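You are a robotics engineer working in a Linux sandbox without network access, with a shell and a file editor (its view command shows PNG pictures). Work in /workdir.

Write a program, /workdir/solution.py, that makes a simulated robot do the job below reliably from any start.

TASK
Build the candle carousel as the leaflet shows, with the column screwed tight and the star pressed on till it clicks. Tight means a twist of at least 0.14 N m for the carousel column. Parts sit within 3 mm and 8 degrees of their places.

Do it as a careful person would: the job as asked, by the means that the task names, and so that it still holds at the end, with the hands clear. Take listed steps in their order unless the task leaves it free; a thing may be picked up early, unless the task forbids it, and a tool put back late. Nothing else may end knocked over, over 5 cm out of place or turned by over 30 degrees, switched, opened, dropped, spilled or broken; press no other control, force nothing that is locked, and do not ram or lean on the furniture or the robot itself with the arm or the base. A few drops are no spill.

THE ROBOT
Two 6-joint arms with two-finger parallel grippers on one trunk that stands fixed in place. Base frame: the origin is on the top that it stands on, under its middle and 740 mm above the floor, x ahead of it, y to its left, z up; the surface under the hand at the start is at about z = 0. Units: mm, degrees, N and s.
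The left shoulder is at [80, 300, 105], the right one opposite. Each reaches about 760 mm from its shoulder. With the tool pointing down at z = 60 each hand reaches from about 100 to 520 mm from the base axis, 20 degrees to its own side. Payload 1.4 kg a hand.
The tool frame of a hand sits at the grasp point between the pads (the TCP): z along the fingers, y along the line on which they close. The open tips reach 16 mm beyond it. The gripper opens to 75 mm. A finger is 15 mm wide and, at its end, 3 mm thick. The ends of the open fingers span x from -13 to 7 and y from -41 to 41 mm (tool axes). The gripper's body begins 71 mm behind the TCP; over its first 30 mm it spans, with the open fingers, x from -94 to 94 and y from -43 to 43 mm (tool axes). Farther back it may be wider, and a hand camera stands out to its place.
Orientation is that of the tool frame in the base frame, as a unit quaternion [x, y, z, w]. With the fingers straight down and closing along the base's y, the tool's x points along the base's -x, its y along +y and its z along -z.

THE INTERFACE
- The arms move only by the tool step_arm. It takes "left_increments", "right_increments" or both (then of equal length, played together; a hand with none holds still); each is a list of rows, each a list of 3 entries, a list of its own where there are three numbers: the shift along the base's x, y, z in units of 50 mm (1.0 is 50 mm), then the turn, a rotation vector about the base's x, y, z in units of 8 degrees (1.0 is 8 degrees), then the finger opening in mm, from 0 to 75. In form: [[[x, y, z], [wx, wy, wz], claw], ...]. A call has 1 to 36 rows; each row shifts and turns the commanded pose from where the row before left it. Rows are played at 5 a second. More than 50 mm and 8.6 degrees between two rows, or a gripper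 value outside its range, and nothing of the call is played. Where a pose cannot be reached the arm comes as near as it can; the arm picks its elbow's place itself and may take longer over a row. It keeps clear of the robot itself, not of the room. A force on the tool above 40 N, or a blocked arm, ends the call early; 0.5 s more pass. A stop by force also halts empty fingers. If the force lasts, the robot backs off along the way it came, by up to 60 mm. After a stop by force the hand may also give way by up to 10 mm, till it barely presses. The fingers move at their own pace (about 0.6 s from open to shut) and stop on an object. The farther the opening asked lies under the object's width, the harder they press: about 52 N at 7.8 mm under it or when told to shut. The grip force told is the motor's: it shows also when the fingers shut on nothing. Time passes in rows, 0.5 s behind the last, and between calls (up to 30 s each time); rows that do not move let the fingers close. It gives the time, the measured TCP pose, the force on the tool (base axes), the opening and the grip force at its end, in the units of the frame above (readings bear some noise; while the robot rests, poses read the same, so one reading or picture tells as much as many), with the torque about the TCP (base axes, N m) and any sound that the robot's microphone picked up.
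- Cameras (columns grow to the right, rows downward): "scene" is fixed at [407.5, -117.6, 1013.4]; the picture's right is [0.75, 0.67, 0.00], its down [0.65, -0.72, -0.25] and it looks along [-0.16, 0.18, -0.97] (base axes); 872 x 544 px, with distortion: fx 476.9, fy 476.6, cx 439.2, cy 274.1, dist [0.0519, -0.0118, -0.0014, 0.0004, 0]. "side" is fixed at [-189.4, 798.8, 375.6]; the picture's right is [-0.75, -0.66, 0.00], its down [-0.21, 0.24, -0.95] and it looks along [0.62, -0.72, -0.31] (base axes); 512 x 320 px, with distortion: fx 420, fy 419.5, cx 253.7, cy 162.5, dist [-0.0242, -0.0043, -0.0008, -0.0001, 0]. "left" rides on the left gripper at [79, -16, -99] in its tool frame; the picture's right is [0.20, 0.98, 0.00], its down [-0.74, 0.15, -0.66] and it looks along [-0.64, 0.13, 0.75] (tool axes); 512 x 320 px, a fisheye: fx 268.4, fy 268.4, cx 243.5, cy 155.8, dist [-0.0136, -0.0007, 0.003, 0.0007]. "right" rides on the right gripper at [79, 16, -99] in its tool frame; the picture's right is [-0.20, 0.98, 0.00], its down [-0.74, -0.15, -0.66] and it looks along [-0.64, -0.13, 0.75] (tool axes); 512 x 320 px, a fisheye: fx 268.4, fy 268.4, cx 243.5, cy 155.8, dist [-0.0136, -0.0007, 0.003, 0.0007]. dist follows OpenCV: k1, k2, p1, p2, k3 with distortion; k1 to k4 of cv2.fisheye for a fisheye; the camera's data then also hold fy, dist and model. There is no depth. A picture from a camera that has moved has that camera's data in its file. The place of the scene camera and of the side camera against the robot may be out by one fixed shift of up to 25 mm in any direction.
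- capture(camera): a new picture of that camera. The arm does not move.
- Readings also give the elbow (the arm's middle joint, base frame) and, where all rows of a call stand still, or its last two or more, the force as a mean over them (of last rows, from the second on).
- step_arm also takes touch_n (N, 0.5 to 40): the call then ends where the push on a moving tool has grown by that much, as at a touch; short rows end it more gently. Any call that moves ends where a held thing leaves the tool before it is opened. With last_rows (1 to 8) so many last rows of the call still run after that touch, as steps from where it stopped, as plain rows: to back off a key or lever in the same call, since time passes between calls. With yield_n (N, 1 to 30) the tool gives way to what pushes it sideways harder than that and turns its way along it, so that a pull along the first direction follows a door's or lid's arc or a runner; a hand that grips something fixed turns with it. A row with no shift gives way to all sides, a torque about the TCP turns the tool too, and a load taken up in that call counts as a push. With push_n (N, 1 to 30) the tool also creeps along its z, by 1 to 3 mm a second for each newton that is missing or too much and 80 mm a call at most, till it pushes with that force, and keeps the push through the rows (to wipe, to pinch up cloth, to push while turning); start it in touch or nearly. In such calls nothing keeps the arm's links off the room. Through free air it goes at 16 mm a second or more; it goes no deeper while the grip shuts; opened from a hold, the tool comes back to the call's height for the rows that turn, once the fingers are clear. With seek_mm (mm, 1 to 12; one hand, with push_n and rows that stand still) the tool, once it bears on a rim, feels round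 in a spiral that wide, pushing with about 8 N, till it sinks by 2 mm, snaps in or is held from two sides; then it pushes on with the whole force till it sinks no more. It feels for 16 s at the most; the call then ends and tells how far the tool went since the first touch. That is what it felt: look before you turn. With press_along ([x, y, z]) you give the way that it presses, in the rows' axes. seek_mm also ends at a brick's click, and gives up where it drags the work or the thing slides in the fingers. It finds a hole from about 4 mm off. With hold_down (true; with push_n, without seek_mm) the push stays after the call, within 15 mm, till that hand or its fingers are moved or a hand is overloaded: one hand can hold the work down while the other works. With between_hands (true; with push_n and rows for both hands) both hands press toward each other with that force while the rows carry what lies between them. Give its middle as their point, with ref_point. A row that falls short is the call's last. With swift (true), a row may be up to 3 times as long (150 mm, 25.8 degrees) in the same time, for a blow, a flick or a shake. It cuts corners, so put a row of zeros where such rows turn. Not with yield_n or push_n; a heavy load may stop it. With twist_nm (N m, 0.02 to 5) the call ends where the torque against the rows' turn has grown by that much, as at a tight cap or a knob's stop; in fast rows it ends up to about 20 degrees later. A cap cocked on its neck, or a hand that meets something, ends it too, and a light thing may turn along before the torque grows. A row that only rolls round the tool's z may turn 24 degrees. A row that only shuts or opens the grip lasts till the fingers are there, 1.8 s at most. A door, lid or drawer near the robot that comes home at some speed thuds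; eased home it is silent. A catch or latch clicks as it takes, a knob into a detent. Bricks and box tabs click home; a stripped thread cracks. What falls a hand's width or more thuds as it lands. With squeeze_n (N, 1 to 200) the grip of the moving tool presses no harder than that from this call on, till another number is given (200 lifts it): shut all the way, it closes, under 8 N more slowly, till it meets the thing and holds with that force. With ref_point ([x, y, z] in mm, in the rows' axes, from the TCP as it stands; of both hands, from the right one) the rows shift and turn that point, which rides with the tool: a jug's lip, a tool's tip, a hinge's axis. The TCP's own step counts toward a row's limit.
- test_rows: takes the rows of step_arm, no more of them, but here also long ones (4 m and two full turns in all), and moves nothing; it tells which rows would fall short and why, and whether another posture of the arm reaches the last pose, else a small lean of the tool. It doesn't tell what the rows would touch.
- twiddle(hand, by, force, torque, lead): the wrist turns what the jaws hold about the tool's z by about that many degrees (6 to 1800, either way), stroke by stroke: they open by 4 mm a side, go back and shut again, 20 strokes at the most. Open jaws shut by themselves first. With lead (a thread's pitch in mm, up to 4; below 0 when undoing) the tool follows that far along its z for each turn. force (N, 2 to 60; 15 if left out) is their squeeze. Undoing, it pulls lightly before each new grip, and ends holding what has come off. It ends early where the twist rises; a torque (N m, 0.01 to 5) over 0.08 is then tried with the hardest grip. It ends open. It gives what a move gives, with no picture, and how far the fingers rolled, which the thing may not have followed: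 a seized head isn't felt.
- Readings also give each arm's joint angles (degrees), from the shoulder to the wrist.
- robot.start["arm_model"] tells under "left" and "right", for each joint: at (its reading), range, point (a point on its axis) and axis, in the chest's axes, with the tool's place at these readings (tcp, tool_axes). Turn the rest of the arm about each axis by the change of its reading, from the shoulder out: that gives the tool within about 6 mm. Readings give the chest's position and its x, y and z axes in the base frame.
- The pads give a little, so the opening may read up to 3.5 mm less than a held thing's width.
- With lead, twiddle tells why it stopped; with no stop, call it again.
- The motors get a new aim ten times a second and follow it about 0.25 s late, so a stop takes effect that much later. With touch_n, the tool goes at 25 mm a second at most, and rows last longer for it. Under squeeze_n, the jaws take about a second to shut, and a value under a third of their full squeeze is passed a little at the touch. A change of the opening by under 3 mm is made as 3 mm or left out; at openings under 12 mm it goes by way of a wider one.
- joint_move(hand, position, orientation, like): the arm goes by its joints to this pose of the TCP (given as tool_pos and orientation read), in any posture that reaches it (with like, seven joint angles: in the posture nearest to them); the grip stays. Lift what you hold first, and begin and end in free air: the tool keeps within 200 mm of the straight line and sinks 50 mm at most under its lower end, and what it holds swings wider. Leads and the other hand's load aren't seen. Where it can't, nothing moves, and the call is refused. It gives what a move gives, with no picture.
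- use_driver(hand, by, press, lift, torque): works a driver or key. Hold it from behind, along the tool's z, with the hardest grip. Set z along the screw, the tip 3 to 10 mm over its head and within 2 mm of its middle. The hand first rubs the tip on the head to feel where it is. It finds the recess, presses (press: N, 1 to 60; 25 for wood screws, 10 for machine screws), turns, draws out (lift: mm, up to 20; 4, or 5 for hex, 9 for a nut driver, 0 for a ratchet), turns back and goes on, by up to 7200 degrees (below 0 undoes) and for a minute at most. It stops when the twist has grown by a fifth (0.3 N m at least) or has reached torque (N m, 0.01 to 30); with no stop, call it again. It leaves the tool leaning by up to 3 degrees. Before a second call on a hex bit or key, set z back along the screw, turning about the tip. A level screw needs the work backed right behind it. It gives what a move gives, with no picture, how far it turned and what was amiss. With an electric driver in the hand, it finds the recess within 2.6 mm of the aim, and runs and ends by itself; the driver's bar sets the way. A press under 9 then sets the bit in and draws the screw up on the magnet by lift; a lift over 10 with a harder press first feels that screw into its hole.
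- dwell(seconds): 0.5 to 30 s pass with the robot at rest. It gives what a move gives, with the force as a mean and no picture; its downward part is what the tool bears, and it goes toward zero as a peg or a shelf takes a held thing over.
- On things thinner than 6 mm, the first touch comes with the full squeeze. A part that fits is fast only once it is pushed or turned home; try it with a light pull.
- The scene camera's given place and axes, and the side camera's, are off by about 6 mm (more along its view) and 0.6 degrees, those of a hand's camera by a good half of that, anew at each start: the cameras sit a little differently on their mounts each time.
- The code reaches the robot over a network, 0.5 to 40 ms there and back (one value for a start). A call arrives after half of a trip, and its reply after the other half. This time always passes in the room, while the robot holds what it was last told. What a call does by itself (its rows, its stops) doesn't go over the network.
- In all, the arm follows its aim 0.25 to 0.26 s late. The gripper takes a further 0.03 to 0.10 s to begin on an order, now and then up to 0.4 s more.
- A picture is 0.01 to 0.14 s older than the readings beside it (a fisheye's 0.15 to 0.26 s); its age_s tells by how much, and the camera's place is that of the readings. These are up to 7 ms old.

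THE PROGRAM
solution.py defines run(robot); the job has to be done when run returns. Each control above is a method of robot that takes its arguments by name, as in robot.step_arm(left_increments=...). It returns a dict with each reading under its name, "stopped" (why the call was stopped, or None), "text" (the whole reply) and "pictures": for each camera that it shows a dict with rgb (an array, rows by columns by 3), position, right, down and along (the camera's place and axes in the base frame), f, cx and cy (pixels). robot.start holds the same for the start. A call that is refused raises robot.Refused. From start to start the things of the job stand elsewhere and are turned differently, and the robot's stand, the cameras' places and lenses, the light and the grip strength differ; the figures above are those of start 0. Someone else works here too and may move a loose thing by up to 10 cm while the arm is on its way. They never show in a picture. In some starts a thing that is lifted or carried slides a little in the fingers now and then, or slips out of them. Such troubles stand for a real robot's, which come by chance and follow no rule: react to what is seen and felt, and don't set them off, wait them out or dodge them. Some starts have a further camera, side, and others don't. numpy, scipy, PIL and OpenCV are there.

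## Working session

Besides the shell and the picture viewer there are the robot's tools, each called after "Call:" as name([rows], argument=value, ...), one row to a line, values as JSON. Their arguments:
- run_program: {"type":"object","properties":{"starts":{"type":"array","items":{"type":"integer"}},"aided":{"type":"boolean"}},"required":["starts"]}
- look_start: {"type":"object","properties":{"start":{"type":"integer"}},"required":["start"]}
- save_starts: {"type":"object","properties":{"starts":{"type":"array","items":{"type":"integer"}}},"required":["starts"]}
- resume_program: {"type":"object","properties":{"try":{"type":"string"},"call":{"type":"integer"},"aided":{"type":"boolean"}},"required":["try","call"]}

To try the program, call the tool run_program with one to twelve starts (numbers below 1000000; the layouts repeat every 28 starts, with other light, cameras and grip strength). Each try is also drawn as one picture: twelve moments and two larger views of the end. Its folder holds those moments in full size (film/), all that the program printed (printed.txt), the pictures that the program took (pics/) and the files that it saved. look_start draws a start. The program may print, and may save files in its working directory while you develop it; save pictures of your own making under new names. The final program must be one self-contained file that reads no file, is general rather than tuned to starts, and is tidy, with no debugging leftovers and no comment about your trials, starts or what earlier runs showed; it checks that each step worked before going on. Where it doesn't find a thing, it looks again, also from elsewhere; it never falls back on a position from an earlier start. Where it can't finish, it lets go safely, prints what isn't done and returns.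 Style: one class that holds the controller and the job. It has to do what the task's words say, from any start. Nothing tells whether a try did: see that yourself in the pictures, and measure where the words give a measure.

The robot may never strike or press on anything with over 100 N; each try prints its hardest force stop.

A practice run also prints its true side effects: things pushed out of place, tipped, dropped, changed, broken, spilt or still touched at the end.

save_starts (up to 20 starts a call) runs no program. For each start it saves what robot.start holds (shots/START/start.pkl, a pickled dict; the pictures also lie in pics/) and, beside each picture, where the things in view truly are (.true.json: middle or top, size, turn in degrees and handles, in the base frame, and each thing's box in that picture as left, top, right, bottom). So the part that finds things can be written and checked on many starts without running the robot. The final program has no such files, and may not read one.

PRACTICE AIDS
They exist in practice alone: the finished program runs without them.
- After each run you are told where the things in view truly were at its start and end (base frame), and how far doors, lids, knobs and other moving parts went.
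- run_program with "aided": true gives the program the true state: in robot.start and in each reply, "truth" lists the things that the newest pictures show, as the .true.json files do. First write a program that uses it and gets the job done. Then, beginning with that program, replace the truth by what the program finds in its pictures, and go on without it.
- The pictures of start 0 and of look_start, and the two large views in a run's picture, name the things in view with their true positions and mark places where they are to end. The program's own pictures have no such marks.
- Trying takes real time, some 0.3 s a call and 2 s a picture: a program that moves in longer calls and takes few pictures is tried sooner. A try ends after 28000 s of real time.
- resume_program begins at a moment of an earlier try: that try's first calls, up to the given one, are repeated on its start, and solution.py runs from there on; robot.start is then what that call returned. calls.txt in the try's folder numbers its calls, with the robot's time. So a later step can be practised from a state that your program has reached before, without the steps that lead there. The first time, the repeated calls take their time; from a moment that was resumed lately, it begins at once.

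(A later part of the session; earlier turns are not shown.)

```bash
cd /workdir; cat src/d_move.py
```

```text
    # ------------------------------------------------------------ room to move

    @staticmethod
    def angles(hand, T):
        """The joint readings at which the hand is truly at T."""
        offset, sag, play = hand.errors
        q = inverse(hand.arm, inv(hand.parent.local) @ T @ inv(hand.local)) - offset - play
        return q - sag * loads(hand.arm, q)

    @staticmethod
    def balls(hand, q, opening=None, load=None):
        """Balls that cover the arm, the hand and its load (a thing and its pose in the hand)."""
        offset, sag, _ = hand.errors
        tool, points, axes = forward(hand.arm, q + offset + sag * loads(hand.arm, q))
        own = hand_balls(hand.sign, hand.gap if opening is None else opening)
        if load is not None:
            skin = carry(load[1], load[0].kind.body.skin)
            own = np.vstack([own, np.c_[skin, np.ones(len(skin))][::len(skin) // 40 + 1]])
        links = [points[..., a, :] + t * (points[..., a + 1, :] - points[..., a, :])
                 for a, t in [(0, 0), *product((1, 2), (0, 0.2, 0.4, 0.6, 0.8)), (3, 0)]]
        links.append(points[..., 4, :] + 18 * hand.sign * axes[..., 4, :])
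        centres = np.concatenate([carry(tool @ hand.local, own[:, :3]), np.stack(links, -2)], -2)
        return carry(hand.parent.local, centres), np.r_[own[:, 3], 43, 52, np.full(len(links) - 2, 43)]

    def other(self, hand):
        return self.right if hand is self.left else self.left

    @staticmethod
    def load(hand):
        """What a hand holds, if anything, with its pose in the hand."""
        return hand.held and (hand.held, hand.held.local)

    def surroundings(self, hand, without=(), other_at=None):
        """What a hand has to keep clear of: the things, the mast and the other arm at some angles."""
        skins = [carry(self.pose(thing), thing.kind.body.skin) for thing in self.things
                 if thing.parent not in self.hands and thing is not self.mat and thing not in without]
        skins.append(carry(self.pose(self.leaflet), SHEET))
        other = self.other(hand)
        postures = np.atleast_2d(other.q if other_at is None else other_at)
        centres, radii = self.balls(other, postures, 75, self.load(other))
        kept = (radii > 11) | (np.arange(len(radii)) % 8 == 0)
        robot = np.c_[centres[:, kept].reshape(-1, 3), np.tile(radii[kept], len(centres))]
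        return Record(tree=cKDTree(np.vstack(skins)), robot=robot, margin=9 if self.troubles else 18,
                      mat=inv(self.pose(self.mat)))

    @staticmethod
    def room(around, centres, radii):
        """The distance of each ball from the things and the robot, and from the table or the mat."""
        things = around.tree.query(centres, distance_upper_bound=85)[0]
        mast = norm(centres[..., :2]) - 55
        flat = centres.reshape(-1, 3)
        squares = np.sum(flat ** 2, 1)[:, None] - 2 * flat @ around.robot[:, :3].T + np.sum(around.robot[:, :3] ** 2, 1)
        robot = (np.sqrt(abs(squares)) - around.robot[:, 3]).min(1).reshape(things.shape) - around.margin
        ground = np.minimum(centres[..., 2], from_box(carry(around.mat, centres), (0, 0, 4), (400, 150, 4)))
        return np.minimum(np.minimum(things, robot), mast) - radii, ground - radii

    def clearance(self, hand, q, around, opening=None, load=None, low=False):
        """The least room round the arm at some angles. With low, the fingers may all but touch the table.

        The robot keeps a hand off the arms' feet as if the fingers were wide open.
        """
        centres, radii = self.balls(hand, q, opening, load)
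        things, ground = self.room(around, centres[:, :-13], radii[:-13])
        elbow = self.room(around, centres[:, -10:], radii[-10:])[0]
        own = norm(centres[:, :-13, None] - centres[:, None, -13:-8]).min(2) - radii[:-13] - 55
        ground = ground * np.where(low & (radii[:-13] < 10), 4, 1)
        wide = hand_balls(hand.sign, 75)
        feet = from_box(abs(carry(forward(hand.arm, q)[0], wide[:, :3])), (60, 300, 0), (20, 85, 67)) - wide[:, 3] - 18
        return np.min([room.min(1) for room in (things, ground, elbow, own, feet)], 0)

    @staticmethod
    def slack(hand, q):
        """How far the joints are from their limits, and from postures that the arm could not take.

        The wrist bends down less far when it is also bent to a side.
        """
        limits = np.minimum(q - hand.arm.limits[0], hand.arm.limits[1] - q).min(-1)
        wrist = 93 - np.minimum(abs(q[..., 4] - 90) / 5, 7) - q[..., 3] - hand.errors[0, 3]
        return np.min([limits, wrist] + [abs(q - posture).max(-1) - 6 for posture in hand.refused], 0)

    def strain(self, hand, poses, around, opening=None, load=None, low=False, wish=14.0, spare=4.0):
        """The cost of each row of tool poses: infinite if one is out of reach or touches something."""
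        q = self.angles(hand, poses)
        slack = self.slack(hand, q).min(-1)
        costs, fit = np.full(slack.shape, np.inf), slack > spare
        if fit.any():
            batches = np.array_split(q[fit].reshape(-1, 6), fit.sum() // 100 + 1)
            room = np.concatenate([self.clearance(hand, batch, around, opening, load, low) for batch in batches])
            room = room.reshape(fit.sum(), -1).min(1)
            wrist = np.sum(((q[fit][:, 0, 4:] - (90, 0)) / (45, 130)) ** 2, 1)
            stretch = np.maximum((58 - q[fit][..., 2].min(1)) / 12, 0) ** 2
            crowding = 6 * np.maximum(1 - room / wish, 0) ** 2
            costs[fit] = np.where(room > spare * 0.6, crowding + 8 / slack[fit] + wrist + stretch, np.inf)
        return costs

    def varied(self, costs):
        """Costs with some chance in them after a trouble, so that the next attempt goes another way."""
        return costs + self.dice.uniform(0, min(len(self.troubles), 3), costs.shape)

    def way(self, hand, a, b, step):
        """Angles from a to b, so close that no part of the hand goes more than a step between them."""
        moved = norm(np.diff(self.balls(hand, np.linspace(a, b, 4))[0], axis=0)).sum(0).max()
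        return np.linspace(a, b, int(max(moved / step, abs(b - a).max() / 6)) + 2)

    def waypoints(self, hand, ends):
        """Joint angles worth passing: drawn back or lifted from either end, folded up, and strewn between."""
        dice = np.random.default_rng(0)
        lift, back = grid((0, 35, 80, 140), (0, 45, 100))[1:].T
        drawn = frame(np.outer(lift, UP)) @ forward(hand.arm, ends)[0][:, None] @ frame(-np.outer(back, UP))
        folded = np.c_[np.linspace(*ends[:, 0], 3), np.tile(self.folded(hand)[1:], (3, 1))]
        between = ends[0] + dice.uniform(-0.5, 1.5, (130, 1)).clip(0, 1) * (ends[1] - ends[0])
        widths = dice.uniform(0.2, 1.2, (130, 1))
        strewn = between + widths * dice.normal((0, -22, -4, 6, 0, 0), (14, 20, 16, 18, 6, 10), (130, 6))
        points = np.vstack([inverse(hand.arm, drawn).reshape(-1, 6), folded, strewn])
        return points[self.slack(hand, points) > 4]

    def route(self, hand, goal):
        """Corners of a free way in joint space from where the hand is to a goal, if there is one."""
        around, load, ends = self.surroundings(hand), self.load(hand), np.array([hand.q, goal])
        tight, tips = self.clearance(hand, ends, around, load=load), forward(hand.arm, ends)[0][:, :3, 3]

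        def clear(q, margin):
            away = norm(forward(hand.arm, q)[0][:, None, :3, 3] - tips)
            needed = np.minimum((tight - 2 + margin / 150 * away).min(1), margin)
            return self.clearance(hand, q, around, load=load) > needed

        points = self.waypoints(hand, ends)
        for margin in (22, 10):
            nodes = np.vstack([ends, points[clear(points, margin)]])
            lengths, passed = norm((nodes[:, None] - nodes) * (6, 6, 5, 3, 2, 1)) + 25, set()
            for _ in range(150):
                before, path = dijkstra(lengths, indices=1, return_predecessors=True)[1], [0]
                while path[-1] > 1 or len(path) == 1:
                    path.append(before[path[-1]])
                if path[-1] < 0:
                    break
                for a, b in zip(path, path[1:]):
                    if (a, b) not in passed and not all(
                            clear(self.way(hand, nodes[a], nodes[b], step), margin).all() for step in (60, 10)):
                        lengths[a, b] = lengths[b, a] = np.inf
                        lengths[[node for node in (a, b) if node > 1]] += 30
                        break
                    passed.add((a, b))
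                else:
                    return nodes[path]
        return None

    # ------------------------------------------------------------ moving

    def play(self, hand, commands, **options):
        """Sends commanded joint angles as rows; returns why it stopped, if it did."""
        rows = []
        for T in forward(hand.arm, np.clip(commands, *hand.arm.limits + [[0.5], [-0.5]]))[0]:
            shift, spin = T[:3, 3] - hand.aim[:3, 3], rotvec(T[:3, :3] @ hand.aim[:3, :3].T)
            count = int(max(norm(shift) / 48, norm(spin) / 8.4)) + 1
            rows += [[(shift / count / 50).tolist(), (spin / count / 8).tolist(), float(hand.opening)]] * count
            hand.aim = T
        for first in range(0, len(rows), 36):
            reply = self.read(self.robot.step_arm(**{hand.side + "_increments": rows[first:first + 36]}, **options))
            self.clicks += len(re.findall("heard.*(click|snap)", reply["text"]))
            if reply["stopped"] or any("out of reach" in key for key in reply):
                hand.aim = forward(hand.arm, hand.q)[0]
                return reply["stopped"] or "out of reach"
        return None

    def follow(self, hand, path, extra=0.0, free=True, **options):
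        """Takes the joints along a path, leading each by its sag and friction, and then lets the lead go.

        A start that is too near the robot itself is left in one stride.
        """
        start, path = hand.q, np.array([hand.q, *path])
        if abs(np.diff(path, axis=0)).max() > 25:
            raise RuntimeError(f"out of the {hand.name}'s reach")
        offset, sag, friction = hand.lag.T
        rests = path - offset - sag * loads(hand.arm, path)
        heading, commands = np.zeros(6), []
        for step, rest in zip(np.diff(path, axis=0), rests[1:]):
            heading = np.where(abs(step) > 0.01, np.sign(step), heading)
            if not commands:
                commands.append(rests[0] + heading * friction * 0.8)
            commands.append(rest + heading * (friction + extra))
        commands += [commands[-1], rests[-1]]
        stopped = self.play(hand, commands, **options)
        if stopped == "out of reach" and abs(hand.q - start).max() < 0.5 and len(commands) > 8:
            stopped = self.play(hand, commands[4:], **options)
        if free and not stopped and (abs(path[-1] - start).max() > 12 or abs(path[-1] - hand.q).max() > 3):
            self.settle(hand)
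        miss = hand.q - path[-1]
        if stopped == "out of reach" and abs(miss).max() > 1.5:
            hand.refused += [hand.q, path[-1]]
        if free and (stopped not in (None, "out of reach") or abs(miss).max() > 4.5):
            raise RuntimeError(f"the {hand.name} was held up: {stopped}")
        if free and not stopped:
            self.learn_lag(hand, path[-1] - start, heading, miss - heading * extra)
        return stopped

    def settle(self, hand):
        """Lets the arm stop swinging, and names its commanded pose outright: the sum of many rows strays."""
        try:
            self.read(self.robot.joint_move(
                hand=hand.side, position=hand.aim[:3, 3].tolist(), like=np.insert(hand.q, 2, 0).tolist(),
                orientation=Rotation.from_matrix(hand.aim[:3, :3]).as_quat().tolist()))
        except self.robot.Refused:
            self.read(self.robot.dwell(seconds=0.5))

    @staticmethod
    def learn_lag(hand, moved, heading, miss):
        """Updates each joint's offset, sag and friction from how far it came to rest off its aim."""
        hand.lag_doubt[:, 0, 0] += min(0.008 * norm(moved), 0.3) ** 2 + 0.05 ** 2
        hand.lag_doubt[:, 2, 2] += min(0.002 * norm(moved), 0.05) ** 2
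        H = np.c_[np.ones(6), hand.loads, -heading]
        PH = np.einsum("jab,jb->ja", hand.lag_doubt, H)
        gain = PH / (np.sum(PH * H, 1) + SCATTER ** 2)[:, None] * (abs(moved) > 0.3)[:, None]
        hand.lag += gain * miss.clip(-1.2, 1.2)[:, None]
        hand.lag_doubt -= gain[:, :, None] * PH[:, None]
        hand.lag[:, 0] += 0.4 * miss * (heading == 0)
        bias = hand.lag[:, 0] + hand.lag[:, 1] * hand.loads
        hand.lag[:, 0] += bias.clip(-1.8, 1.8) - bias
        hand.lag[:, 2] = hand.lag[:, 2].clip(0.1, 1.5)

    def travel(self, hand, goal):
        """Goes round everything to some joint angles."""
        if abs(goal - hand.q).max() < 1.5:
            return
        corners, path = self.route(hand, goal), []
        if corners is None:
            raise RuntimeError(f"no free way for the {hand.name}")
        for a, b in zip(corners, corners[1:]):
            path += list(a + np.outer(eased(len(self.way(hand, a, b, 32))), b - a))
        self.follow(hand, path)

    def slide(self, hand, T, step=8.0, **options):
        """Takes the hand straight toward a pose, as far as it reaches."""
        start = self.pose(hand)
        change = np.r_[T[:3, 3] - start[:3, 3], rotvec(T[:3, :3] @ start[:3, :3].T)]
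        count = int(max(norm(change[:3]) / step, norm(change[3:]) / 5)) + 2
        path = self.angles(hand, np.array([nudge(start, change * t) for t in np.linspace(0, 1, count + 1)[1:]]))
        reached = np.minimum.accumulate(self.slack(hand, path)) > min(self.slack(hand, hand.q) - 0.5, 0)
        if reached.any():
            self.follow(hand, path[reached], **options)

    def trim(self, hand, goal, point, weights, tries=8):
        """Steps single joints till the weighted error of a point in the hand is under 1 in every row.

        A joint moves in jumps and sticks again a little off its aim, so as few are moved as will do.
        Returns whether it had to move.
        """
        extra, choices, lag = np.zeros(6), grid(*[(0, 1)] * 6)[1:], hand.lag.copy()
        for attempt in range(tries):
            J = weights @ jacobian(hand.arm, hand.q, carry(forward(hand.arm, hand.q)[0], point))
            error = J @ (goal - hand.q)
            if abs(error).max() < 1:
                return attempt > 0
            used = J * choices[:, None]
            across = np.swapaxes(used, 1, 2)
            steps = np.linalg.solve(across @ used + 0.05 * np.eye(6), (across @ error)[..., None])[..., 0]
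            steps = np.sign(steps) * np.maximum(abs(steps), 0.32) * choices
            costs = np.sum((error - steps @ J.T) ** 2, 1) + 0.4 * choices @ np.sum((J * SCATTER) ** 2, 0)
            if abs(error[:3]).max() < 1 and costs.min() > error @ error:
                return attempt > 0
            step, before = steps[costs.argmin()], hand.q
            self.follow(hand, before + np.outer((1 / 2, 1), step), extra)
            extra = np.where((step != 0) & ((hand.q - before) * np.sign(step) < 0.1), extra + 0.12, 0)
            if extra.max() > 0.4:
                break
        if extra.max() > 0.4 or abs(J @ (goal - hand.q)).max() > 2.2:
            hand.lag = lag
            hand.refused.append(goal)
            raise RuntimeError(f"something is in the way of the {hand.name}")
        return True

    def press(self, hand, point, forces, done):
        """Bears straight down at a point of the hand with one force after another, till a test is passed.

        Each joint is led by as much as it gives under its share, so that the hand keeps its attitude.
        """
        offset, sag, friction = hand.lag.T
        rest = hand.q - offset - sag * hand.loads
        levers = jacobian(hand.arm, hand.q, carry(forward(hand.arm, hand.q)[0], point))[2] / RAD / 1000
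        for force in forces:
            lead = -levers * force / STIFFNESS
            if done() or self.play(hand, [rest + lead + np.clip(lead, -friction, friction) / 2] * 2):
                return

    def grip(self, hand, opening, **options):
        """Opens or shuts the fingers."""
        hand.opening = opening
        rows = [[[0, 0, 0], [0, 0, 0], float(opening)]] * (1 if opening else 4)
        self.read(self.robot.step_arm(**{hand.side + "_increments": rows}, **options))

    def stand_off(self, hand, goal):
        """Goes to some joint angles in free air; empty fingers then open wide, out of the camera's way."""
        if abs(goal - hand.q).max() > 3:
            self.travel(hand, goal)
        if not hand.held and hand.opening < 75:
            self.grip(hand, 75)

    @staticmethod
    def folded(hand, outward=15, lean=0):
        """The joint angles of an arm that is folded up and turned outward."""
        return np.array([outward * hand.sign * np.sign(hand.arm.axes[0, 2]), lean - 42, 100, 70 - lean, 90, 0])

    def parked(self, hand):
        """The joint angles of an arm at rest. It turns right away from a part that lies at its foot."""
        crowded = any(norm(self.middle(part) - hand.arm.points[0]) < 140 for part in self.things if part.kind.hold)
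        return self.folded(hand, 110, 32) if crowded else self.folded(hand)

    def park(self, hand):
        self.stand_off(hand, self.parked(hand))

    def watch(self, hand, target, distances, elevations, across=None, worker_at=None, without=()):
        """Brings a hand's camera to a place with a free view of a point, if so wished across a direction.

        Tells whether there is such a place.
        """
        towards = target - hand.arm.points[0]
        bearing = np.arctan2(towards[1], towards[0]) / RAD
        distance, elevation, azimuth = grid(distances, elevations, bearing + np.arange(-75, 76, 15)).T
        sights = (turn(azimuth) @ turn(elevation, (0, 1, 0)))[:, :3, 0]
        poses = pointing(azimuth - 8 * hand.sign, 60 - elevation)
        poses[:, :3, 3] = target - distance[:, None] * sights - poses[:, :3, :3] @ hand.eye.local[:3, 3]
        costs = self.strain(hand, poses[:, None], self.surroundings(hand, other_at=worker_at), 75, wish=35)
        around = self.surroundings(hand, without, worker_at)
        around.robot, around.margin = around.robot[around.robot[:, 3] > 11], 0
        rays = target - sights[:, None] * np.arange(25, 200, 8)[:, None]
        costs += np.maximum(12 - self.room(around, rays, 0)[0].min(1), 0) / 2
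        costs += abs(distance - distances[0]) / 50 + abs(elevation - elevations[0]) / 25
        if across is not None:
            costs += 6 * (unit(sights[:, :2]) @ unit(across[:2])) ** 2
        for index in np.argsort(self.varied(costs))[:min(np.isfinite(costs).sum(), 12):3]:
            goal = self.angles(hand, poses[index])
            if self.route(hand, goal) is not None:
                self.stand_off(hand, goal)
                return True
        return False
```

```bash
cd /workdir && sed -n 1,290p src/f_job.py
```

```text
    # ------------------------------------------------------------ planning

    def drawn_back(self):
        """The step from a grip to where the hand comes from and goes to; a shorter one will do after a trouble."""
        return frame(-UP * (30 if self.troubles else 45))

    def grip_costs(self, hand, part, poses, around, lift, mask, askew=SKEWS[0]):
        """The cost of each grip (where the mask is set) on a part at each pose, with the way to and from it.

        Near the table the fingers could shut on a neighbour, so there they are checked open and shut.
        """
        tools = poses[:, None] @ grips(part.kind, askew)[mask]
        rows = np.stack([tools, tools @ self.drawn_back(), frame(lift * UP) @ tools], 2)
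        costs = np.full((len(poses),) + mask.shape, np.inf)
        if mask.any():
            opened = self.strain(hand, rows, around, part.kind.width + 18, low=True)
            low = np.isfinite(opened) & (tools[..., 2, 3] < 50)
            opened[low] += self.strain(hand, tools[low][:, None], around, part.kind.width, low=True, spare=3) / 20
            costs[:, mask] = opened
        return self.varied(costs)

    @staticmethod
    def alike(costs, period):
        """Each grip's least cost when the part may be turned about its axis by its period."""
        return np.tile(costs.reshape(*costs.shape[:-1], -1, period // 15).min(-2), 360 // period)

    def plan(self, part, seat):
        """Chooses a hand and a grip that bring a part to its seat, or else to a stop from where one can."""
        fit, loose, plans, ends = fitting(part.kind), not self.entered(part, seat), [], []
        here, period = self.pose(part)[None], part.kind.period if loose else 360
        seats = self.pose(seat.host) @ seat.poses if loose else self.place_of(part, seat)[None]
        skews, best_skews = SKEWS[:1] if part.parent else SKEWS, {}
        for hand in self.hands:
            around = self.surroundings(hand, [part], self.parked(self.other(hand)))
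            taking = [self.grip_costs(hand, part, here, around, 30 * loose, fit & fitting(part.kind, askew), askew)[0]
                      + norm(askew) / 2 for askew in skews]
            taking, best_skews[hand.side] = np.min(taking, 0), skews[np.argmin(taking, 0)]
            giving = self.grip_costs(hand, part, seats, around, seat.above * loose, fit)
            giving = self.alike(giving + seat.costs[:len(seats), None, None], period).min(0)
            giving += seat.tilt_costs[:, None] + 1.5 * self.troubles.count(hand)
            plans.append((taking + giving, hand, None))
            ends.append((hand, around, taking, giving))
        if min(plan[0].min() for plan in plans) > 7:
            stops = self.stops(part) if loose else seats @ turn(np.arange(-75, 76, 15))
            onward = np.min([self.grip_costs(hand, part, stops, around, 30 * loose, fit & np.isfinite(giving)) + giving
                             for hand, around, _, giving in ends], (0, 2, 3))
            for hand, around, taking, _ in ends:
                useful = fit & np.isfinite(self.alike(taking, period))
                leaving = self.alike(self.grip_costs(hand, part, stops, around, 30 * loose, useful), period)
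                plans += [(rest + (taking + costs) / 3 + 3, hand, stop)
                          for rest, costs, stop in zip(onward, leaving, stops)]
        costs, hand, stop = min(plans, key=lambda plan: plan[0].min())
        if np.isinf(costs.min()):
            raise RuntimeError(f"no grip brings the {part.name} to its place")
        best = np.unravel_index(costs.argmin(), costs.shape)
        return hand, grips(part.kind, best_skews[hand.side][best])[best], stop

    def stops(self, part):
        """Free places on the mat where a part can be put down, upright or lying as it does."""
        body, mat = part.kind.body, self.pose(self.mat)
        dice = np.random.default_rng(1)
        lying = min(part.kind.rests, key=lambda tilt: abs(np.cos(tilt * RAD) - self.pose(part)[2, 2]))
        tilts = dice.choice([part.kind.rests[0], lying, lying], 600)
        poses = turn(dice.uniform(0, 360, 600)) @ turn(tilts, (1, 0, 0)) @ frame(-body.middle)
        poses[:, :3, 3] += carry(mat, dice.uniform((-390, -140, 8), (390, 140, 8), (600, 3)))
        poses[:, 2, 3] += mat[2, 3] + 8 - carry(poses, body.skin)[..., 2].min(1)
        skins = carry(poses, body.skin[::5])
        free = self.surroundings(self.left, [part]).tree.query(skins, distance_upper_bound=40)[0].min(1) > 25
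        free &= (abs(carry(inv(mat), skins)[..., :2]) < (385, 135)).all((1, 2))
        free &= norm(poses[:, :2, 3] - self.pose(self.dish)[:2, 3]) > 110
        return poses[free][:100]

    def turned_to_suit(self, hand, poses, lift, costs=0.0):
        """Of the poses in which the held part may be put down, the one that suits the arm best."""
        part = hand.held
        poses = poses @ turn(np.arange(0, 360, part.kind.period))[:, None]
        tools = poses @ inv(part.local)
        rows = np.stack([tools, tools @ self.drawn_back(), frame(lift * UP) @ tools], 2)
        around = self.surroundings(hand, other_at=self.parked(self.other(hand)))
        costs = costs + self.strain(hand, rows, around, part.kind.width + 16, low=True, spare=2)
        return poses.reshape(-1, 4, 4)[costs.argmin()] if np.isfinite(costs.min()) else None

    # ------------------------------------------------------------ handling

    def pick(self, hand, part, grip):
        """Takes a part, looking at it on the way in."""
        self.park(self.other(hand))
        self.grip(hand, part.kind.width + 18)
        self.travel(hand, self.angles(hand, self.pose(part) @ grip @ self.drawn_back()))
        self.look([hand], part, search=[part])
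        tools, around = self.pose(part) @ grip @ frame(-np.outer((4, 25), UP)), self.surroundings(hand, [part])
        if np.isinf(self.strain(hand, tools[None], around, hand.opening, low=True, spare=2)[0]):
            raise RuntimeError(f"the {part.name} needs another grip")
        self.slide(hand, self.pose(part) @ grip @ frame(-16 * UP))
        self.look([hand], part)
        self.slide(hand, self.pose(part) @ grip @ frame(-3 * UP), 4)
        self.home_in(hand, part, grip)
        self.grip(hand, 0, squeeze_n=20)
        self.take_over(hand, part)

    def lift(self, hand):
        """Lifts the held part clear and makes sure that it has come along."""
        self.slide(hand, frame(30 * UP) @ self.pose(hand), 5)
        self.check_hold(hand)
        self.look([hand], hand.held)

    def home_in(self, hand, part, grip):
        """Trims the open hand into a grip."""
        weights = np.diag(1 / np.array([1.3, 1.3, 1.1, 2, 2, 2]))
        for _ in range(3):
            self.trim(hand, self.angles(hand, self.pose(part) @ grip), PAD, weights)
            self.look([hand], part)
            if norm(carry(self.pose(hand), PAD) - carry(self.pose(part) @ grip, PAD)) < 2.2:
                return

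    def take_over(self, hand, part):
        """Takes a part as held: the pads have drawn its axis into their middle plane."""
        if not self.between_pads(hand, part):
            raise RuntimeError(f"the {hand.name} has missed the {part.name}")
        hand.held = part
        self.attach(part, hand, self.pose(part))
        axis, origin = part.local[:3, 2], part.local[:3, 3]
        middle = origin + axis * ((PAD - origin) @ axis)
        part.local = frame(middle * (1, 0, 1), swing(axis, unit(axis * (1, 0, 1)))) @ frame(-middle) @ part.local
        self.loosen(part, (1, 0.3, 1, 0.7, 2, 2), PAD, afresh=True)

    @staticmethod
    def between_pads(hand, part):
        return -4.5 < hand.gap - part.kind.width < 1.3

    def check_hold(self, hand):
        if not self.between_pads(hand, hand.held):
            raise RuntimeError(f"the {hand.held.name} has slipped from the {hand.name}")

    def release(self, hand, host=None):
        """Opens the fingers and draws them back."""
        part, hand.held = hand.held, None
        self.attach(part, host, self.pose(part))
        self.grip(hand, part.kind.width + 16)
        self.slide(hand, self.pose(hand) @ self.drawn_back() @ frame(3 * UP), 6)

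    def put_down(self, hand, stops):
        """Sets the held part down on the mat, at the best of some places; a little high if the fingers need room."""
        part = hand.held
        for height in (0, 3, 7, 12, 18):
            stop = self.turned_to_suit(hand, frame(height * UP) @ stops, 30)
            if stop is not None:
                break
        else:
            raise RuntimeError(f"no place to put the {part.name} down")
        self.travel(hand, self.angles(hand, frame(30 * UP) @ stop @ inv(part.local)))
        self.look([hand], part)
        self.check_hold(hand)
        self.slide(hand, frame(7 * UP) @ stop @ inv(part.local))
        self.slide(hand, frame(-3 * UP) @ stop @ inv(part.local), 2.5, free=False)
        self.release(hand)
        self.lay(part, frame(min(3 - height, 0) * UP) @ self.pose(part))
        self.look([hand], part)

    def place_of(self, part, seat):
        """The pose on a seat that is nearest to a part's."""
        T = self.pose(part)
        places = [unspun(part.kind, place, T) for place in self.pose(seat.host) @ seat.poses]
        return min(places, key=lambda place: norm(place[:3, 3] - T[:3, 3]) - 30 * place[:3, 0] @ T[:3, 0])

    def aim_of(self, hand, seat, height):
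        """The hand's pose that has its part so high over the seat."""
        return self.place_of(hand.held, seat) @ frame(height * UP) @ inv(hand.held.local)

    def offset(self, part, seat):
        """Where a part's foot is against its seat."""
        return (inv(self.place_of(part, seat)) @ self.pose(part))[:3, 3]

    def entered(self, part, seat):
        """Whether a part is past the mouth of its seat."""
        offset = self.offset(part, seat)
        return -15 < offset[2] < seat.entry - 2.5 and norm(offset[:2]) < (2.5 if offset[2] > seat.entry - 5 else 5)

    def line_up(self, hand, seat):
        """Trims the hand till the shoulder alone would lower its part into the seat's mouth.

        Only two cameras tell how deep the part sits in the hand, so it is searched for anew at first.
        After each miss it aims a little to another side.
        """
        part, ahead = hand.held, unit((self.pose(hand) - self.pose(hand.eye))[:2, 3])
        aside = frame((*DITHER[part.misses % len(DITHER)] @ [ahead, ahead[::-1] * (-1, 1)], 0))
        for step in range(14):
            self.loosen(part, (0.3, 0.1, 0.3, 0.15, 0.4, 0.3), PAD)
            self.look(self.hands, seat.host, part, search=[] if step else [part])
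            self.check_hold(hand)
            goal = self.angles(hand, aside @ self.aim_of(hand, seat, seat.entry - 0.5))
            mouth = carry(part.local, seat.mouth * UP)
            arc = jacobian(hand.arm, goal, carry(forward(hand.arm, goal)[0], mouth))[:3, 1]
            goal[1] += 7 / arc[2]
            if abs(goal - hand.q).max() > 14:
                raise RuntimeError(f"the {part.name} has turned in the {hand.name}")
            weights = np.eye(6)
            weights[:2, 2] = -arc[:2] / arc[2]
            weights /= np.array([0.75, 0.75, 2.5, 1.4, 1.4, 2.5])[:, None]
            if not self.trim(hand, goal, mouth, weights, 10):
                return arc[2]
        raise RuntimeError(f"the {part.name} does not come into line")

    def come_over(self, hand, seat):
        """Brings the held part over its seat, and the other hand's camera to the side of it."""
        part = hand.held
        lift, back = grid((20, 0, 45), (70, 45, 20, 0)).T
        for near in (False, True):
            pose = self.turned_to_suit(hand, self.pose(seat.host) @ seat.poses, seat.above, seat.costs)
            if pose is None:
                raise RuntimeError(f"the {part.name} sits badly in the {hand.name}")
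            chosen, tool = inv(self.pose(seat.host)) @ pose, pose @ inv(part.local)
            if not near:
                tools = frame(np.outer(seat.above + lift, UP)) @ tool @ frame(-np.outer(back, UP))
                costs = self.strain(hand, tools[:, None], self.surroundings(hand), load=self.load(hand), wish=30)
                self.travel(hand, self.angles(hand, tools[np.argmin(costs - back / 40)]))
                self.check_hold(hand)
                self.look([hand], part)
        self.stand_by(hand, seat, pose)
        self.travel(hand, self.angles(hand, frame(seat.above * UP) @ self.pose(seat.host) @ chosen @ inv(part.local)))

    def stand_by(self, hand, seat, pose):
        """Lets the other hand watch the seat, across the working hand's line of sight."""
        other, tool = self.other(hand), pose @ inv(hand.held.local)
        tools = np.array([frame(seat.above * UP) @ tool, tool, tool @ frame(-50 * UP)])
        way = np.vstack([self.angles(hand, tools), hand.q])
        target = carry(pose, (max(seat.entry - 20, seat.entry / 2) + seat.mouth) * UP)
        sight = target - (frame(seat.entry * UP) @ tool @ hand.eye.local)[:3, 3]
        self.watch(other, target, (220, 260, 300), (18, 30, 8, 42), sight, way, [seat.host])
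        self.review(self.hands, self.dish, seat.host, hand.held)

    def review(self, hands, *wanted, search=()):
        """Looks at the carousel after a touch.

        A part may have given in the fingers, the dish may have shifted, and the yoke rocks and spins freely.
        """
        self.loosen(self.dish, (0.8, 0.8, 0.05, 0.15, 0.15, 0.7))
        for thing in self.things:
            if self.rides_on(thing.parent, self.column):
                self.loosen(thing, (0.2, 0.2, 0.1, 1, 1, 2))
            elif thing.parent in self.hands:
                self.loosen(thing, (0.7, 0.2, 0.7, 0.5, 1.5, 1), PAD)
        spinning = [thing for thing in wanted if thing is self.yoke and thing.parent is self.column]
        self.look(hands, *wanted, search=[*spinning, *search])

    def enter(self, hand, seat):
        """Lowers the held part into the mouth of its seat."""
        part, rate = hand.held, self.line_up(hand, seat)
        drop = self.offset(part, seat)[2] - seat.entry + 3
        path = list(hand.q + np.outer(np.linspace(0.25, 1, 4), (0, -drop / rate, 0, 0, 0, 0)))
        deeper = [self.angles(hand, self.aim_of(hand, seat, seat.entry - depth)) for depth in (3, 5, 7, 9)]
        self.follow(hand, path + [path[-1] + q - deeper[0] for q in deeper[1:]], free=False)
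        if seat.host is not self.yoke:
            mouth = carry(part.local, seat.mouth * UP)
            self.press(hand, mouth, (3, 5, 8), lambda: self.offset(part, seat)[2] < seat.entry - 4)
        self.review(self.hands, seat.host, part)

    def lower(self, hand, seat):
        """Guides a part down to its seat for as long as it is seen to have entered.

        A bell takes the yoke round to its proper place, but stays short of bearing on it, which could
        throw the other bell off.
        """
        part, before, rocking = hand.held, np.inf, seat.host is self.yoke
        turning, depth = (self.yoke, 1.5) if rocking else (part, -3)
        for step in range(9):
            self.check_hold(hand)
            height, T = self.offset(part, seat)[2], self.pose(turning)
            twist = angle(T[:3, 2], T[:3, 0], self.place_of(turning, turning.seat)[:3, 0])
            down = (step or rocking) and (height < depth + 4.5 or before - 0.5 < height < 6)
            if down and abs(twist) < 2 or not self.entered(part, seat):
                return
            stuck = height > max(before - 1, 6)
            aim, before = self.aim_of(hand, seat, height - 25 if height > 32 else depth), height
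            self.slide(hand, T @ turn(twist * rocking) @ inv(T) @ aim, 3, free=False)
            self.review(self.hands, seat.host, part, search=[part] if stuck else [])

    def insert(self, hand, seat):
        """Gets the held part down on its seat, lifting it off again after a miss."""
        part = hand.held
        for _ in range(5):
            if not self.entered(part, seat):
                self.enter(hand, seat)
            self.lower(hand, seat)
            if self.entered(part, seat):
                return
            part.misses += 1
            rise = max(seat.entry + 12 - self.offset(part, seat)[2], 8)
            self.slide(hand, frame(rise * UP) @ self.pose(hand), 4, free=False)
            self.review(self.hands, seat.host, part)
```

View /workdir/runs/048_start1023/film.png

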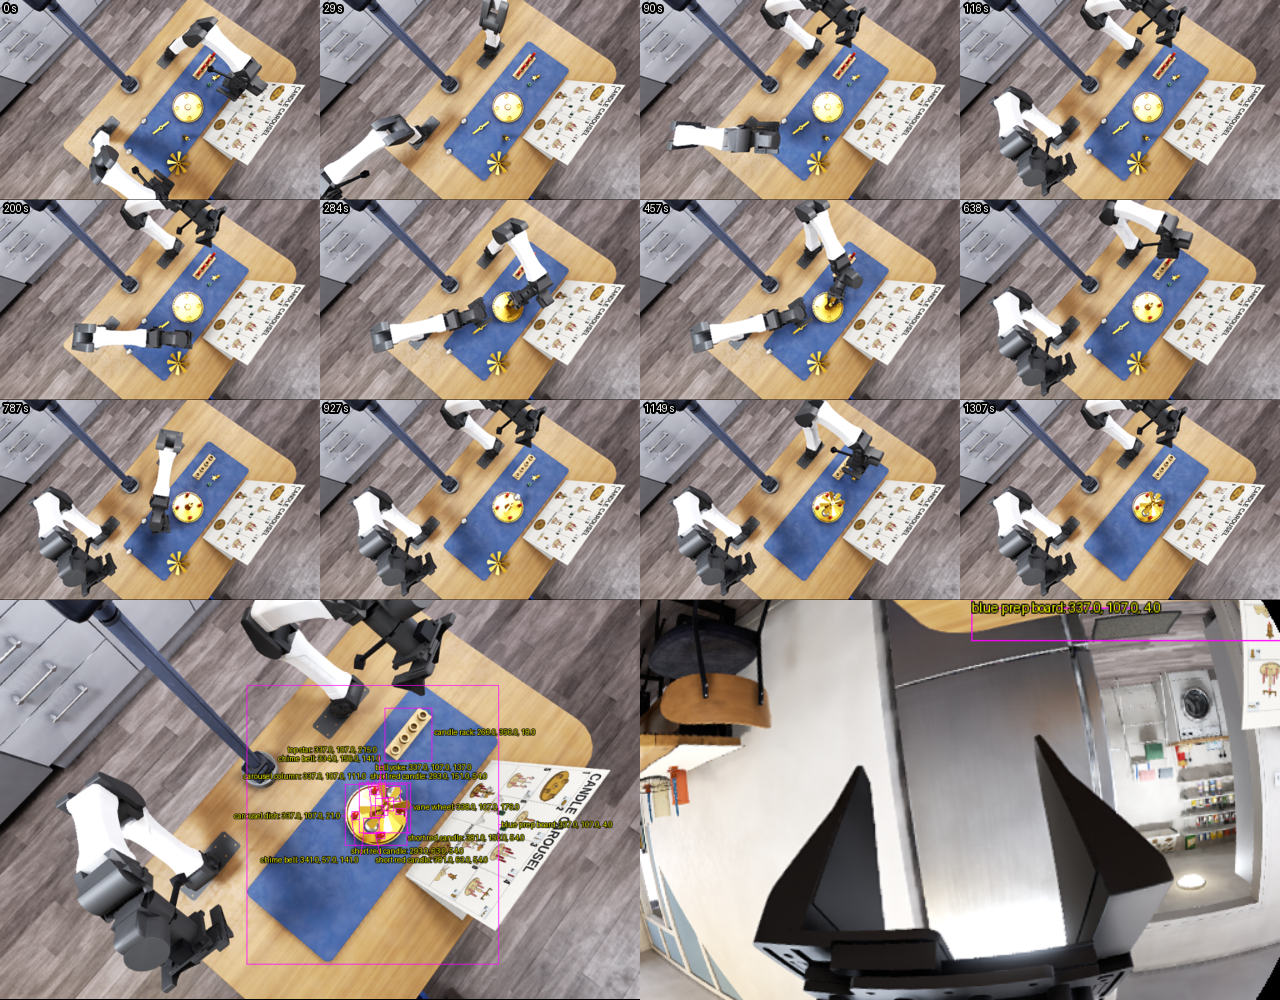

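```bash
cd /workdir && sed -n 290,556p src/f_job.py
```

```text
            self.review(self.hands, seat.host, part)
        raise RuntimeError(f"the {part.name} does not go in")

    def fetch(self, part, seat):
        """Gets a part into a hand that can bring it to its seat."""
        for _ in range(4):
            hand, grip, stop = self.plan(part, seat)
            self.worker, loose = hand, not self.entered(part, seat)
            self.pick(hand, part, grip)
            if loose:
                self.lift(hand)
            if stop is None:
                return hand
            if loose:
                self.put_down(hand, stop[None])
            else:
                self.slide(hand, stop @ inv(part.local), 4, free=False)
                self.release(hand, seat.host)
                self.look([hand], part)
        raise RuntimeError(f"the {part.name} can't be brought to its place")

    # ------------------------------------------------------------ screwing and pressing

    def circle(self, hand, column, by, down=0.0, **options):
        """Takes the hand round the column's axis, bearing down a little."""
        T, t = self.pose(column), eased(int(abs(by) / 4.5) + 2)
        tools = frame(-np.outer(np.minimum(4 * t, 1) * down, UP)) @ T @ turn(by * t) @ inv(T) @ self.pose(hand)
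        return self.follow(hand, self.angles(hand, tools), **options)

    def sweep(self, hand, column):
        """How far the hand can go round the column, to the left and to the right."""
        T, turns = self.pose(column), np.arange(-120, 121, 5)
        tools = T @ turn(turns) @ inv(T) @ self.pose(hand)
        costs = self.strain(hand, tools[:, None], self.surroundings(hand, [column]), 45)
        blocked = np.r_[-125, turns[(costs > 3.5) | (self.angles(hand, tools)[:, 2] < 55)], 125]
        return blocked[blocked > 0].min() - 5, blocked[blocked < 0].max() + 5

    def centre(self, column):
        """The thread keeps the column upright in the middle of the dish; only its height is open."""
        column.local = frame(column.local[2, 3] * UP)
        self.loosen(column, (0.2, 0.2, 0.7, 0.2, 0.2, 0.01), afresh=True)

    def regrip(self, hand, column, grip, squeeze):
        """Lets the column go, goes back round it and takes it anew; returns the turn that is then free."""
        self.grip(hand, column.kind.width + 18)
        self.centre(column)
        self.loosen(self.dish, (1.5, 1.5, 0.05, 0.1, 0.1, 3))
        back, forth = self.sweep(hand, column)
        self.circle(hand, column, back - max(back - forth - 125, 0) / 2)
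        self.look(self.hands, self.dish, column, search=[self.dish])
        inside_column = inv(self.pose(column)) @ self.pose(hand)
        grip = turn(angle(UP, grip[:3, 1], inside_column[:3, 1])) @ grip
        self.trim(hand, self.angles(hand, self.pose(column) @ grip), PAD, np.diag(1 / np.array([1.5, 1.5, 3, 2, 2, 2])))
        self.grip(hand, 0, squeeze_n=squeeze)
        if not self.between_pads(hand, column):
            raise RuntimeError(f"the column is not in the {hand.name}")
        return min(-self.sweep(hand, column)[1], 125)

    def screw(self, hand, column):
        """Runs the column down its stud with a light grip, then tightens it till the twist is measured.

        The pads slip before the thread can strip. Friction blurs the twist, so it is read over many steps.
        """
        grip, hand.held = min(grips(column.kind)[:, 0], key=lambda T: norm(T[2, :3] - column.local[:3, 2])), None
        self.attach(column, self.dish, self.pose(column))
        for _ in range(30):
            free = self.regrip(hand, column, grip, 16)
            if column.local[2, 3] < 14.9:
                break
            self.circle(hand, column, -free, 4, free=False)
        for squeeze in (36, 42, 48, 54, 60):
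            self.grip(hand, 0, squeeze_n=squeeze)
            twists = []
            for _ in range(int(free / 7)):
                self.circle(hand, column, -7, 6, free=False)
                twists.append(hand.torque[2])
                if sum(twists[-5:]) / 5 > 0.2 or sum(twists[-12:]) / 12 > 0.15:
                    hand.held = column
                    self.attach(column, hand, self.pose(column))
                    self.fastened.append(column)
                    return
            free = self.regrip(hand, column, grip, squeeze)
        raise RuntimeError("the column does not get tight")

    def click(self, hand, star):
        """Presses the star straight down, ever harder, till it clicks."""
        self.park(self.other(hand))
        self.grip(hand, 0, squeeze_n=200)
        self.press(hand, star.local[:3, 3], range(4, 37, 3), lambda: self.clicks)
        self.follow(hand, [hand.q], free=False)
        if self.clicks:
            self.fastened.append(star)

    # ------------------------------------------------------------ the job

    def vacant(self, part, host, places):
        """The places on a host that no other thing has taken; only the part's own if it is at one."""
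        def at(thing, place):
            return norm((inv(self.pose(host) @ place) @ self.pose(thing))[:2, 3]) < 8 and not thing.lost

        others = [thing for thing in self.things
                  if thing.kind is part.kind and thing is not part and thing.parent is host]
        places = [place for place in places if not any(at(thing, place) for thing in others)]
        return [place for place in places if at(part, place)] or places

    def seat_of(self, part):
        """A part's seat as the leaflet shows it: the yoke between the cups, the vanes and the star in line with it.

        The yoke had best point toward an arm, which can then take the star by its faces.
        """
        if part is self.column:
            return seat_on(self.dish, frame(18 * UP), 8, tilts=(50, 60, 66))
        if part in self.candles:
            cups = self.vacant(part, self.dish, frame([(x, y, 8) for x, y in CUPS]))
            distances = norm((self.pose(self.dish) @ cups)[:, :3, 3] - self.left.arm.points[0])
            return seat_on(self.dish, cups[distances.argmax()], 18)
        if part in self.bells:
            return seat_on(self.yoke, self.vacant(part, self.yoke, frame([(50.5, 0, 6.7), (-50.5, 0, 6.7)])), 11.3, 11)
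        if part is self.yoke:
            bars, T = frame(100 * UP) @ turn((0, 90)), self.pose(self.column)
            slants = np.array([min(abs(wrap(angle(UP, bar[:3, 0], T[:3, 3] - hand.arm.points[0]), 180))
                                   for hand in self.hands) for bar in T @ bars])
            return seat_on(self.column, bars, 78, costs=(slants / 36) ** 6 - (slants.min() / 36) ** 6)
        if part is self.star:
            bar = inv(self.pose(self.column)) @ self.place_of(self.yoke, self.yoke.seat)
            if part.kind is KINDS["star by its faces"]:
                return seat_on(self.column, frame(68.5 * UP) @ bar, 9.5, tilts=(35, 48, 74))
            spins = np.array([0, -15, 15, -30, 30])
            poses = frame(72 * UP) @ bar @ turn(spins)
            return seat_on(self.column, poses, 6, tilts=(-20, 80, 90), costs=abs(spins) / 25)
        height = 120 if part is self.collar else 142
        return seat_on(self.column, frame(height * UP), 178 - height)

    def mount(self, part):
        """Brings a part from wherever it is onto its seat, fastens it if it has to be, and lets it go."""
        host = self.seat_of(part).host
        for thing in (self.dish, host):
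            if thing.lost:
                self.find(thing)
        hand = part.parent if part.parent in self.hands else None
        if not hand:
            self.find(part)
            if part is self.star:
                part.kind = KINDS["star by its faces" if part.parent is self.column else "star"]
                self.clicks *= part.parent is self.column
        seat = part.seat = self.seat_of(part)
        if not part.parent and self.entered(part, seat):
            self.attach(part, seat.host, self.pose(part))
        if not self.fault(part):
            return
        hand = hand or self.fetch(part, seat)
        if self.entered(part, seat):
            self.stand_by(hand, seat, self.place_of(part, seat))
        else:
            self.come_over(hand, seat)
        self.insert(hand, seat)
        if part is self.column:
            self.screw(hand, part)
        if part.kind is KINDS["star by its faces"]:
            self.click(hand, part)
        self.release(hand, seat.host)
        if part is self.column:
            self.centre(part)
            seat.poses[0] = part.local
        else:
            self.loosen(part, (1, 1, 1.5, 1, 1, 3 * (part.kind.period > 15) + 0.01), afresh=True)
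        self.loosen(self.dish, (2, 2, 0.05, 0.1, 0.1, 4))
        self.review(self.hands, seat.host, part)

    def fault(self, part):
        """What is wrong with a part, if anything."""
        if part.lost or not part.seat or part.parent is not part.seat.host or not self.entered(part, part.seat):
            return "is not mounted"
        if part in (self.column, self.star) and part not in self.fastened:
            return "is not fast"
        misfit = inv(self.place_of(part, part.seat)) @ self.pose(part)
        if norm(misfit[:3, 3]) > 2.6 or (abs(rotvec(misfit[:3, :3])) > (6, 6, 4.5)).any():
            return "does not sit true"
        return None

    def back_off(self, put_down):
        """Frees the hands after some trouble. A part that has slipped out may be on its seat or on the table."""
        for hand in self.hands:
            part = hand.held
            if part and not self.between_pads(hand, part):
                hand.held, part.lost = None, True
                if norm(self.offset(part, part.seat)[:2]) < 20:
                    self.attach(part, part.seat.host, self.place_of(part, part.seat))
                else:
                    self.lay(part, frame((*self.pose(part)[:2, 3], 8)))
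            if not hand.held and not hand.opening:
                self.grip(hand, min(hand.gap + 16, 75))
            if hand.held and not self.entered(part, part.seat):
                if self.pose(part)[2, 3] < 35:
                    with suppress(RuntimeError):
                        self.lift(hand)
                if put_down:
                    self.park(self.other(hand))
                    self.put_down(hand, self.stops(part))
            elif hand.held and put_down:
                self.release(hand, part.seat.host)

    def complete(self, part):
        """Works on a part till it sits as it should, or the attempts are used up."""
        self.worker, self.troubles = None, []
        while self.fault(part) and part.attempts < 9:
            part.attempts += 1
            try:
                if self.troubles:
                    self.back_off(len(self.troubles) % 2 == 0)
                self.mount(part)
            except Exception as trouble:
                print(f"{part.name}: {trouble}")
                self.troubles.append(self.worker)
        if self.fault(part) == "is not mounted" or any(hand.held for hand in self.hands):
            raise RuntimeError(f"the {part.name} can't be mounted")

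    def inspect(self, parts):
        """Looks the carousel over from both sides."""
        for hand in self.hands:
            self.park(self.other(hand))
            if self.watch(hand, carry(self.pose(self.column), 90 * UP), (330, 380, 280), (22, 32, 12), without=parts):
                with suppress(RuntimeError):
                    self.review([hand], self.dish, *parts[::-1])

    def build(self):
        """Takes the leaflet's steps in their order, and puts right what a later step has upset."""
        self.survey()
        self.candles.sort(key=lambda candle: self.pose(candle)[1, 3])
        begun = []
        for step in ([self.column], self.candles, [self.yoke], self.bells, [self.collar], [self.wheel], [self.star]):
            begun += step
            for part in step + begun:
                self.complete(part)
            if begun[-1] in (self.bells[-1], self.star):
                self.inspect(begun)
                for part in begun:
                    self.complete(part)

    def let_go(self, hand):
        """Leaves what a hand still holds on its seat or on the mat, and folds the arm away."""
        with suppress(Exception):
            self.back_off(True)
        with suppress(Exception):
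            if hand.held:
                seat = hand.held.seat
                if not self.entered(hand.held, seat):
                    lowest = carry(self.pose(hand.held), hand.held.kind.body.skin)[:, 2].min()
                    self.slide(hand, frame((4 - lowest) * UP) @ self.pose(hand), free=False, touch_n=8)
                self.release(hand, seat.host if self.entered(hand.held, seat) else None)
        with suppress(Exception):
            self.park(hand)

    def run(self):
        """Does the job, frees the hands whatever came of it, and tells what is not done."""
        try:
            self.build()
        except Exception as trouble:
            print(f"Stopped: {trouble}")
        for hand in self.hands:
            self.let_go(hand)
        faults = [f"the {part.name} {self.fault(part)}" for part in self.things if part.kind.hold and self.fault(part)]
        print("Not done: " + ", ".join(faults) if faults else "The carousel is built.")


def run(robot):
    CarouselBuilder(robot).run()
```

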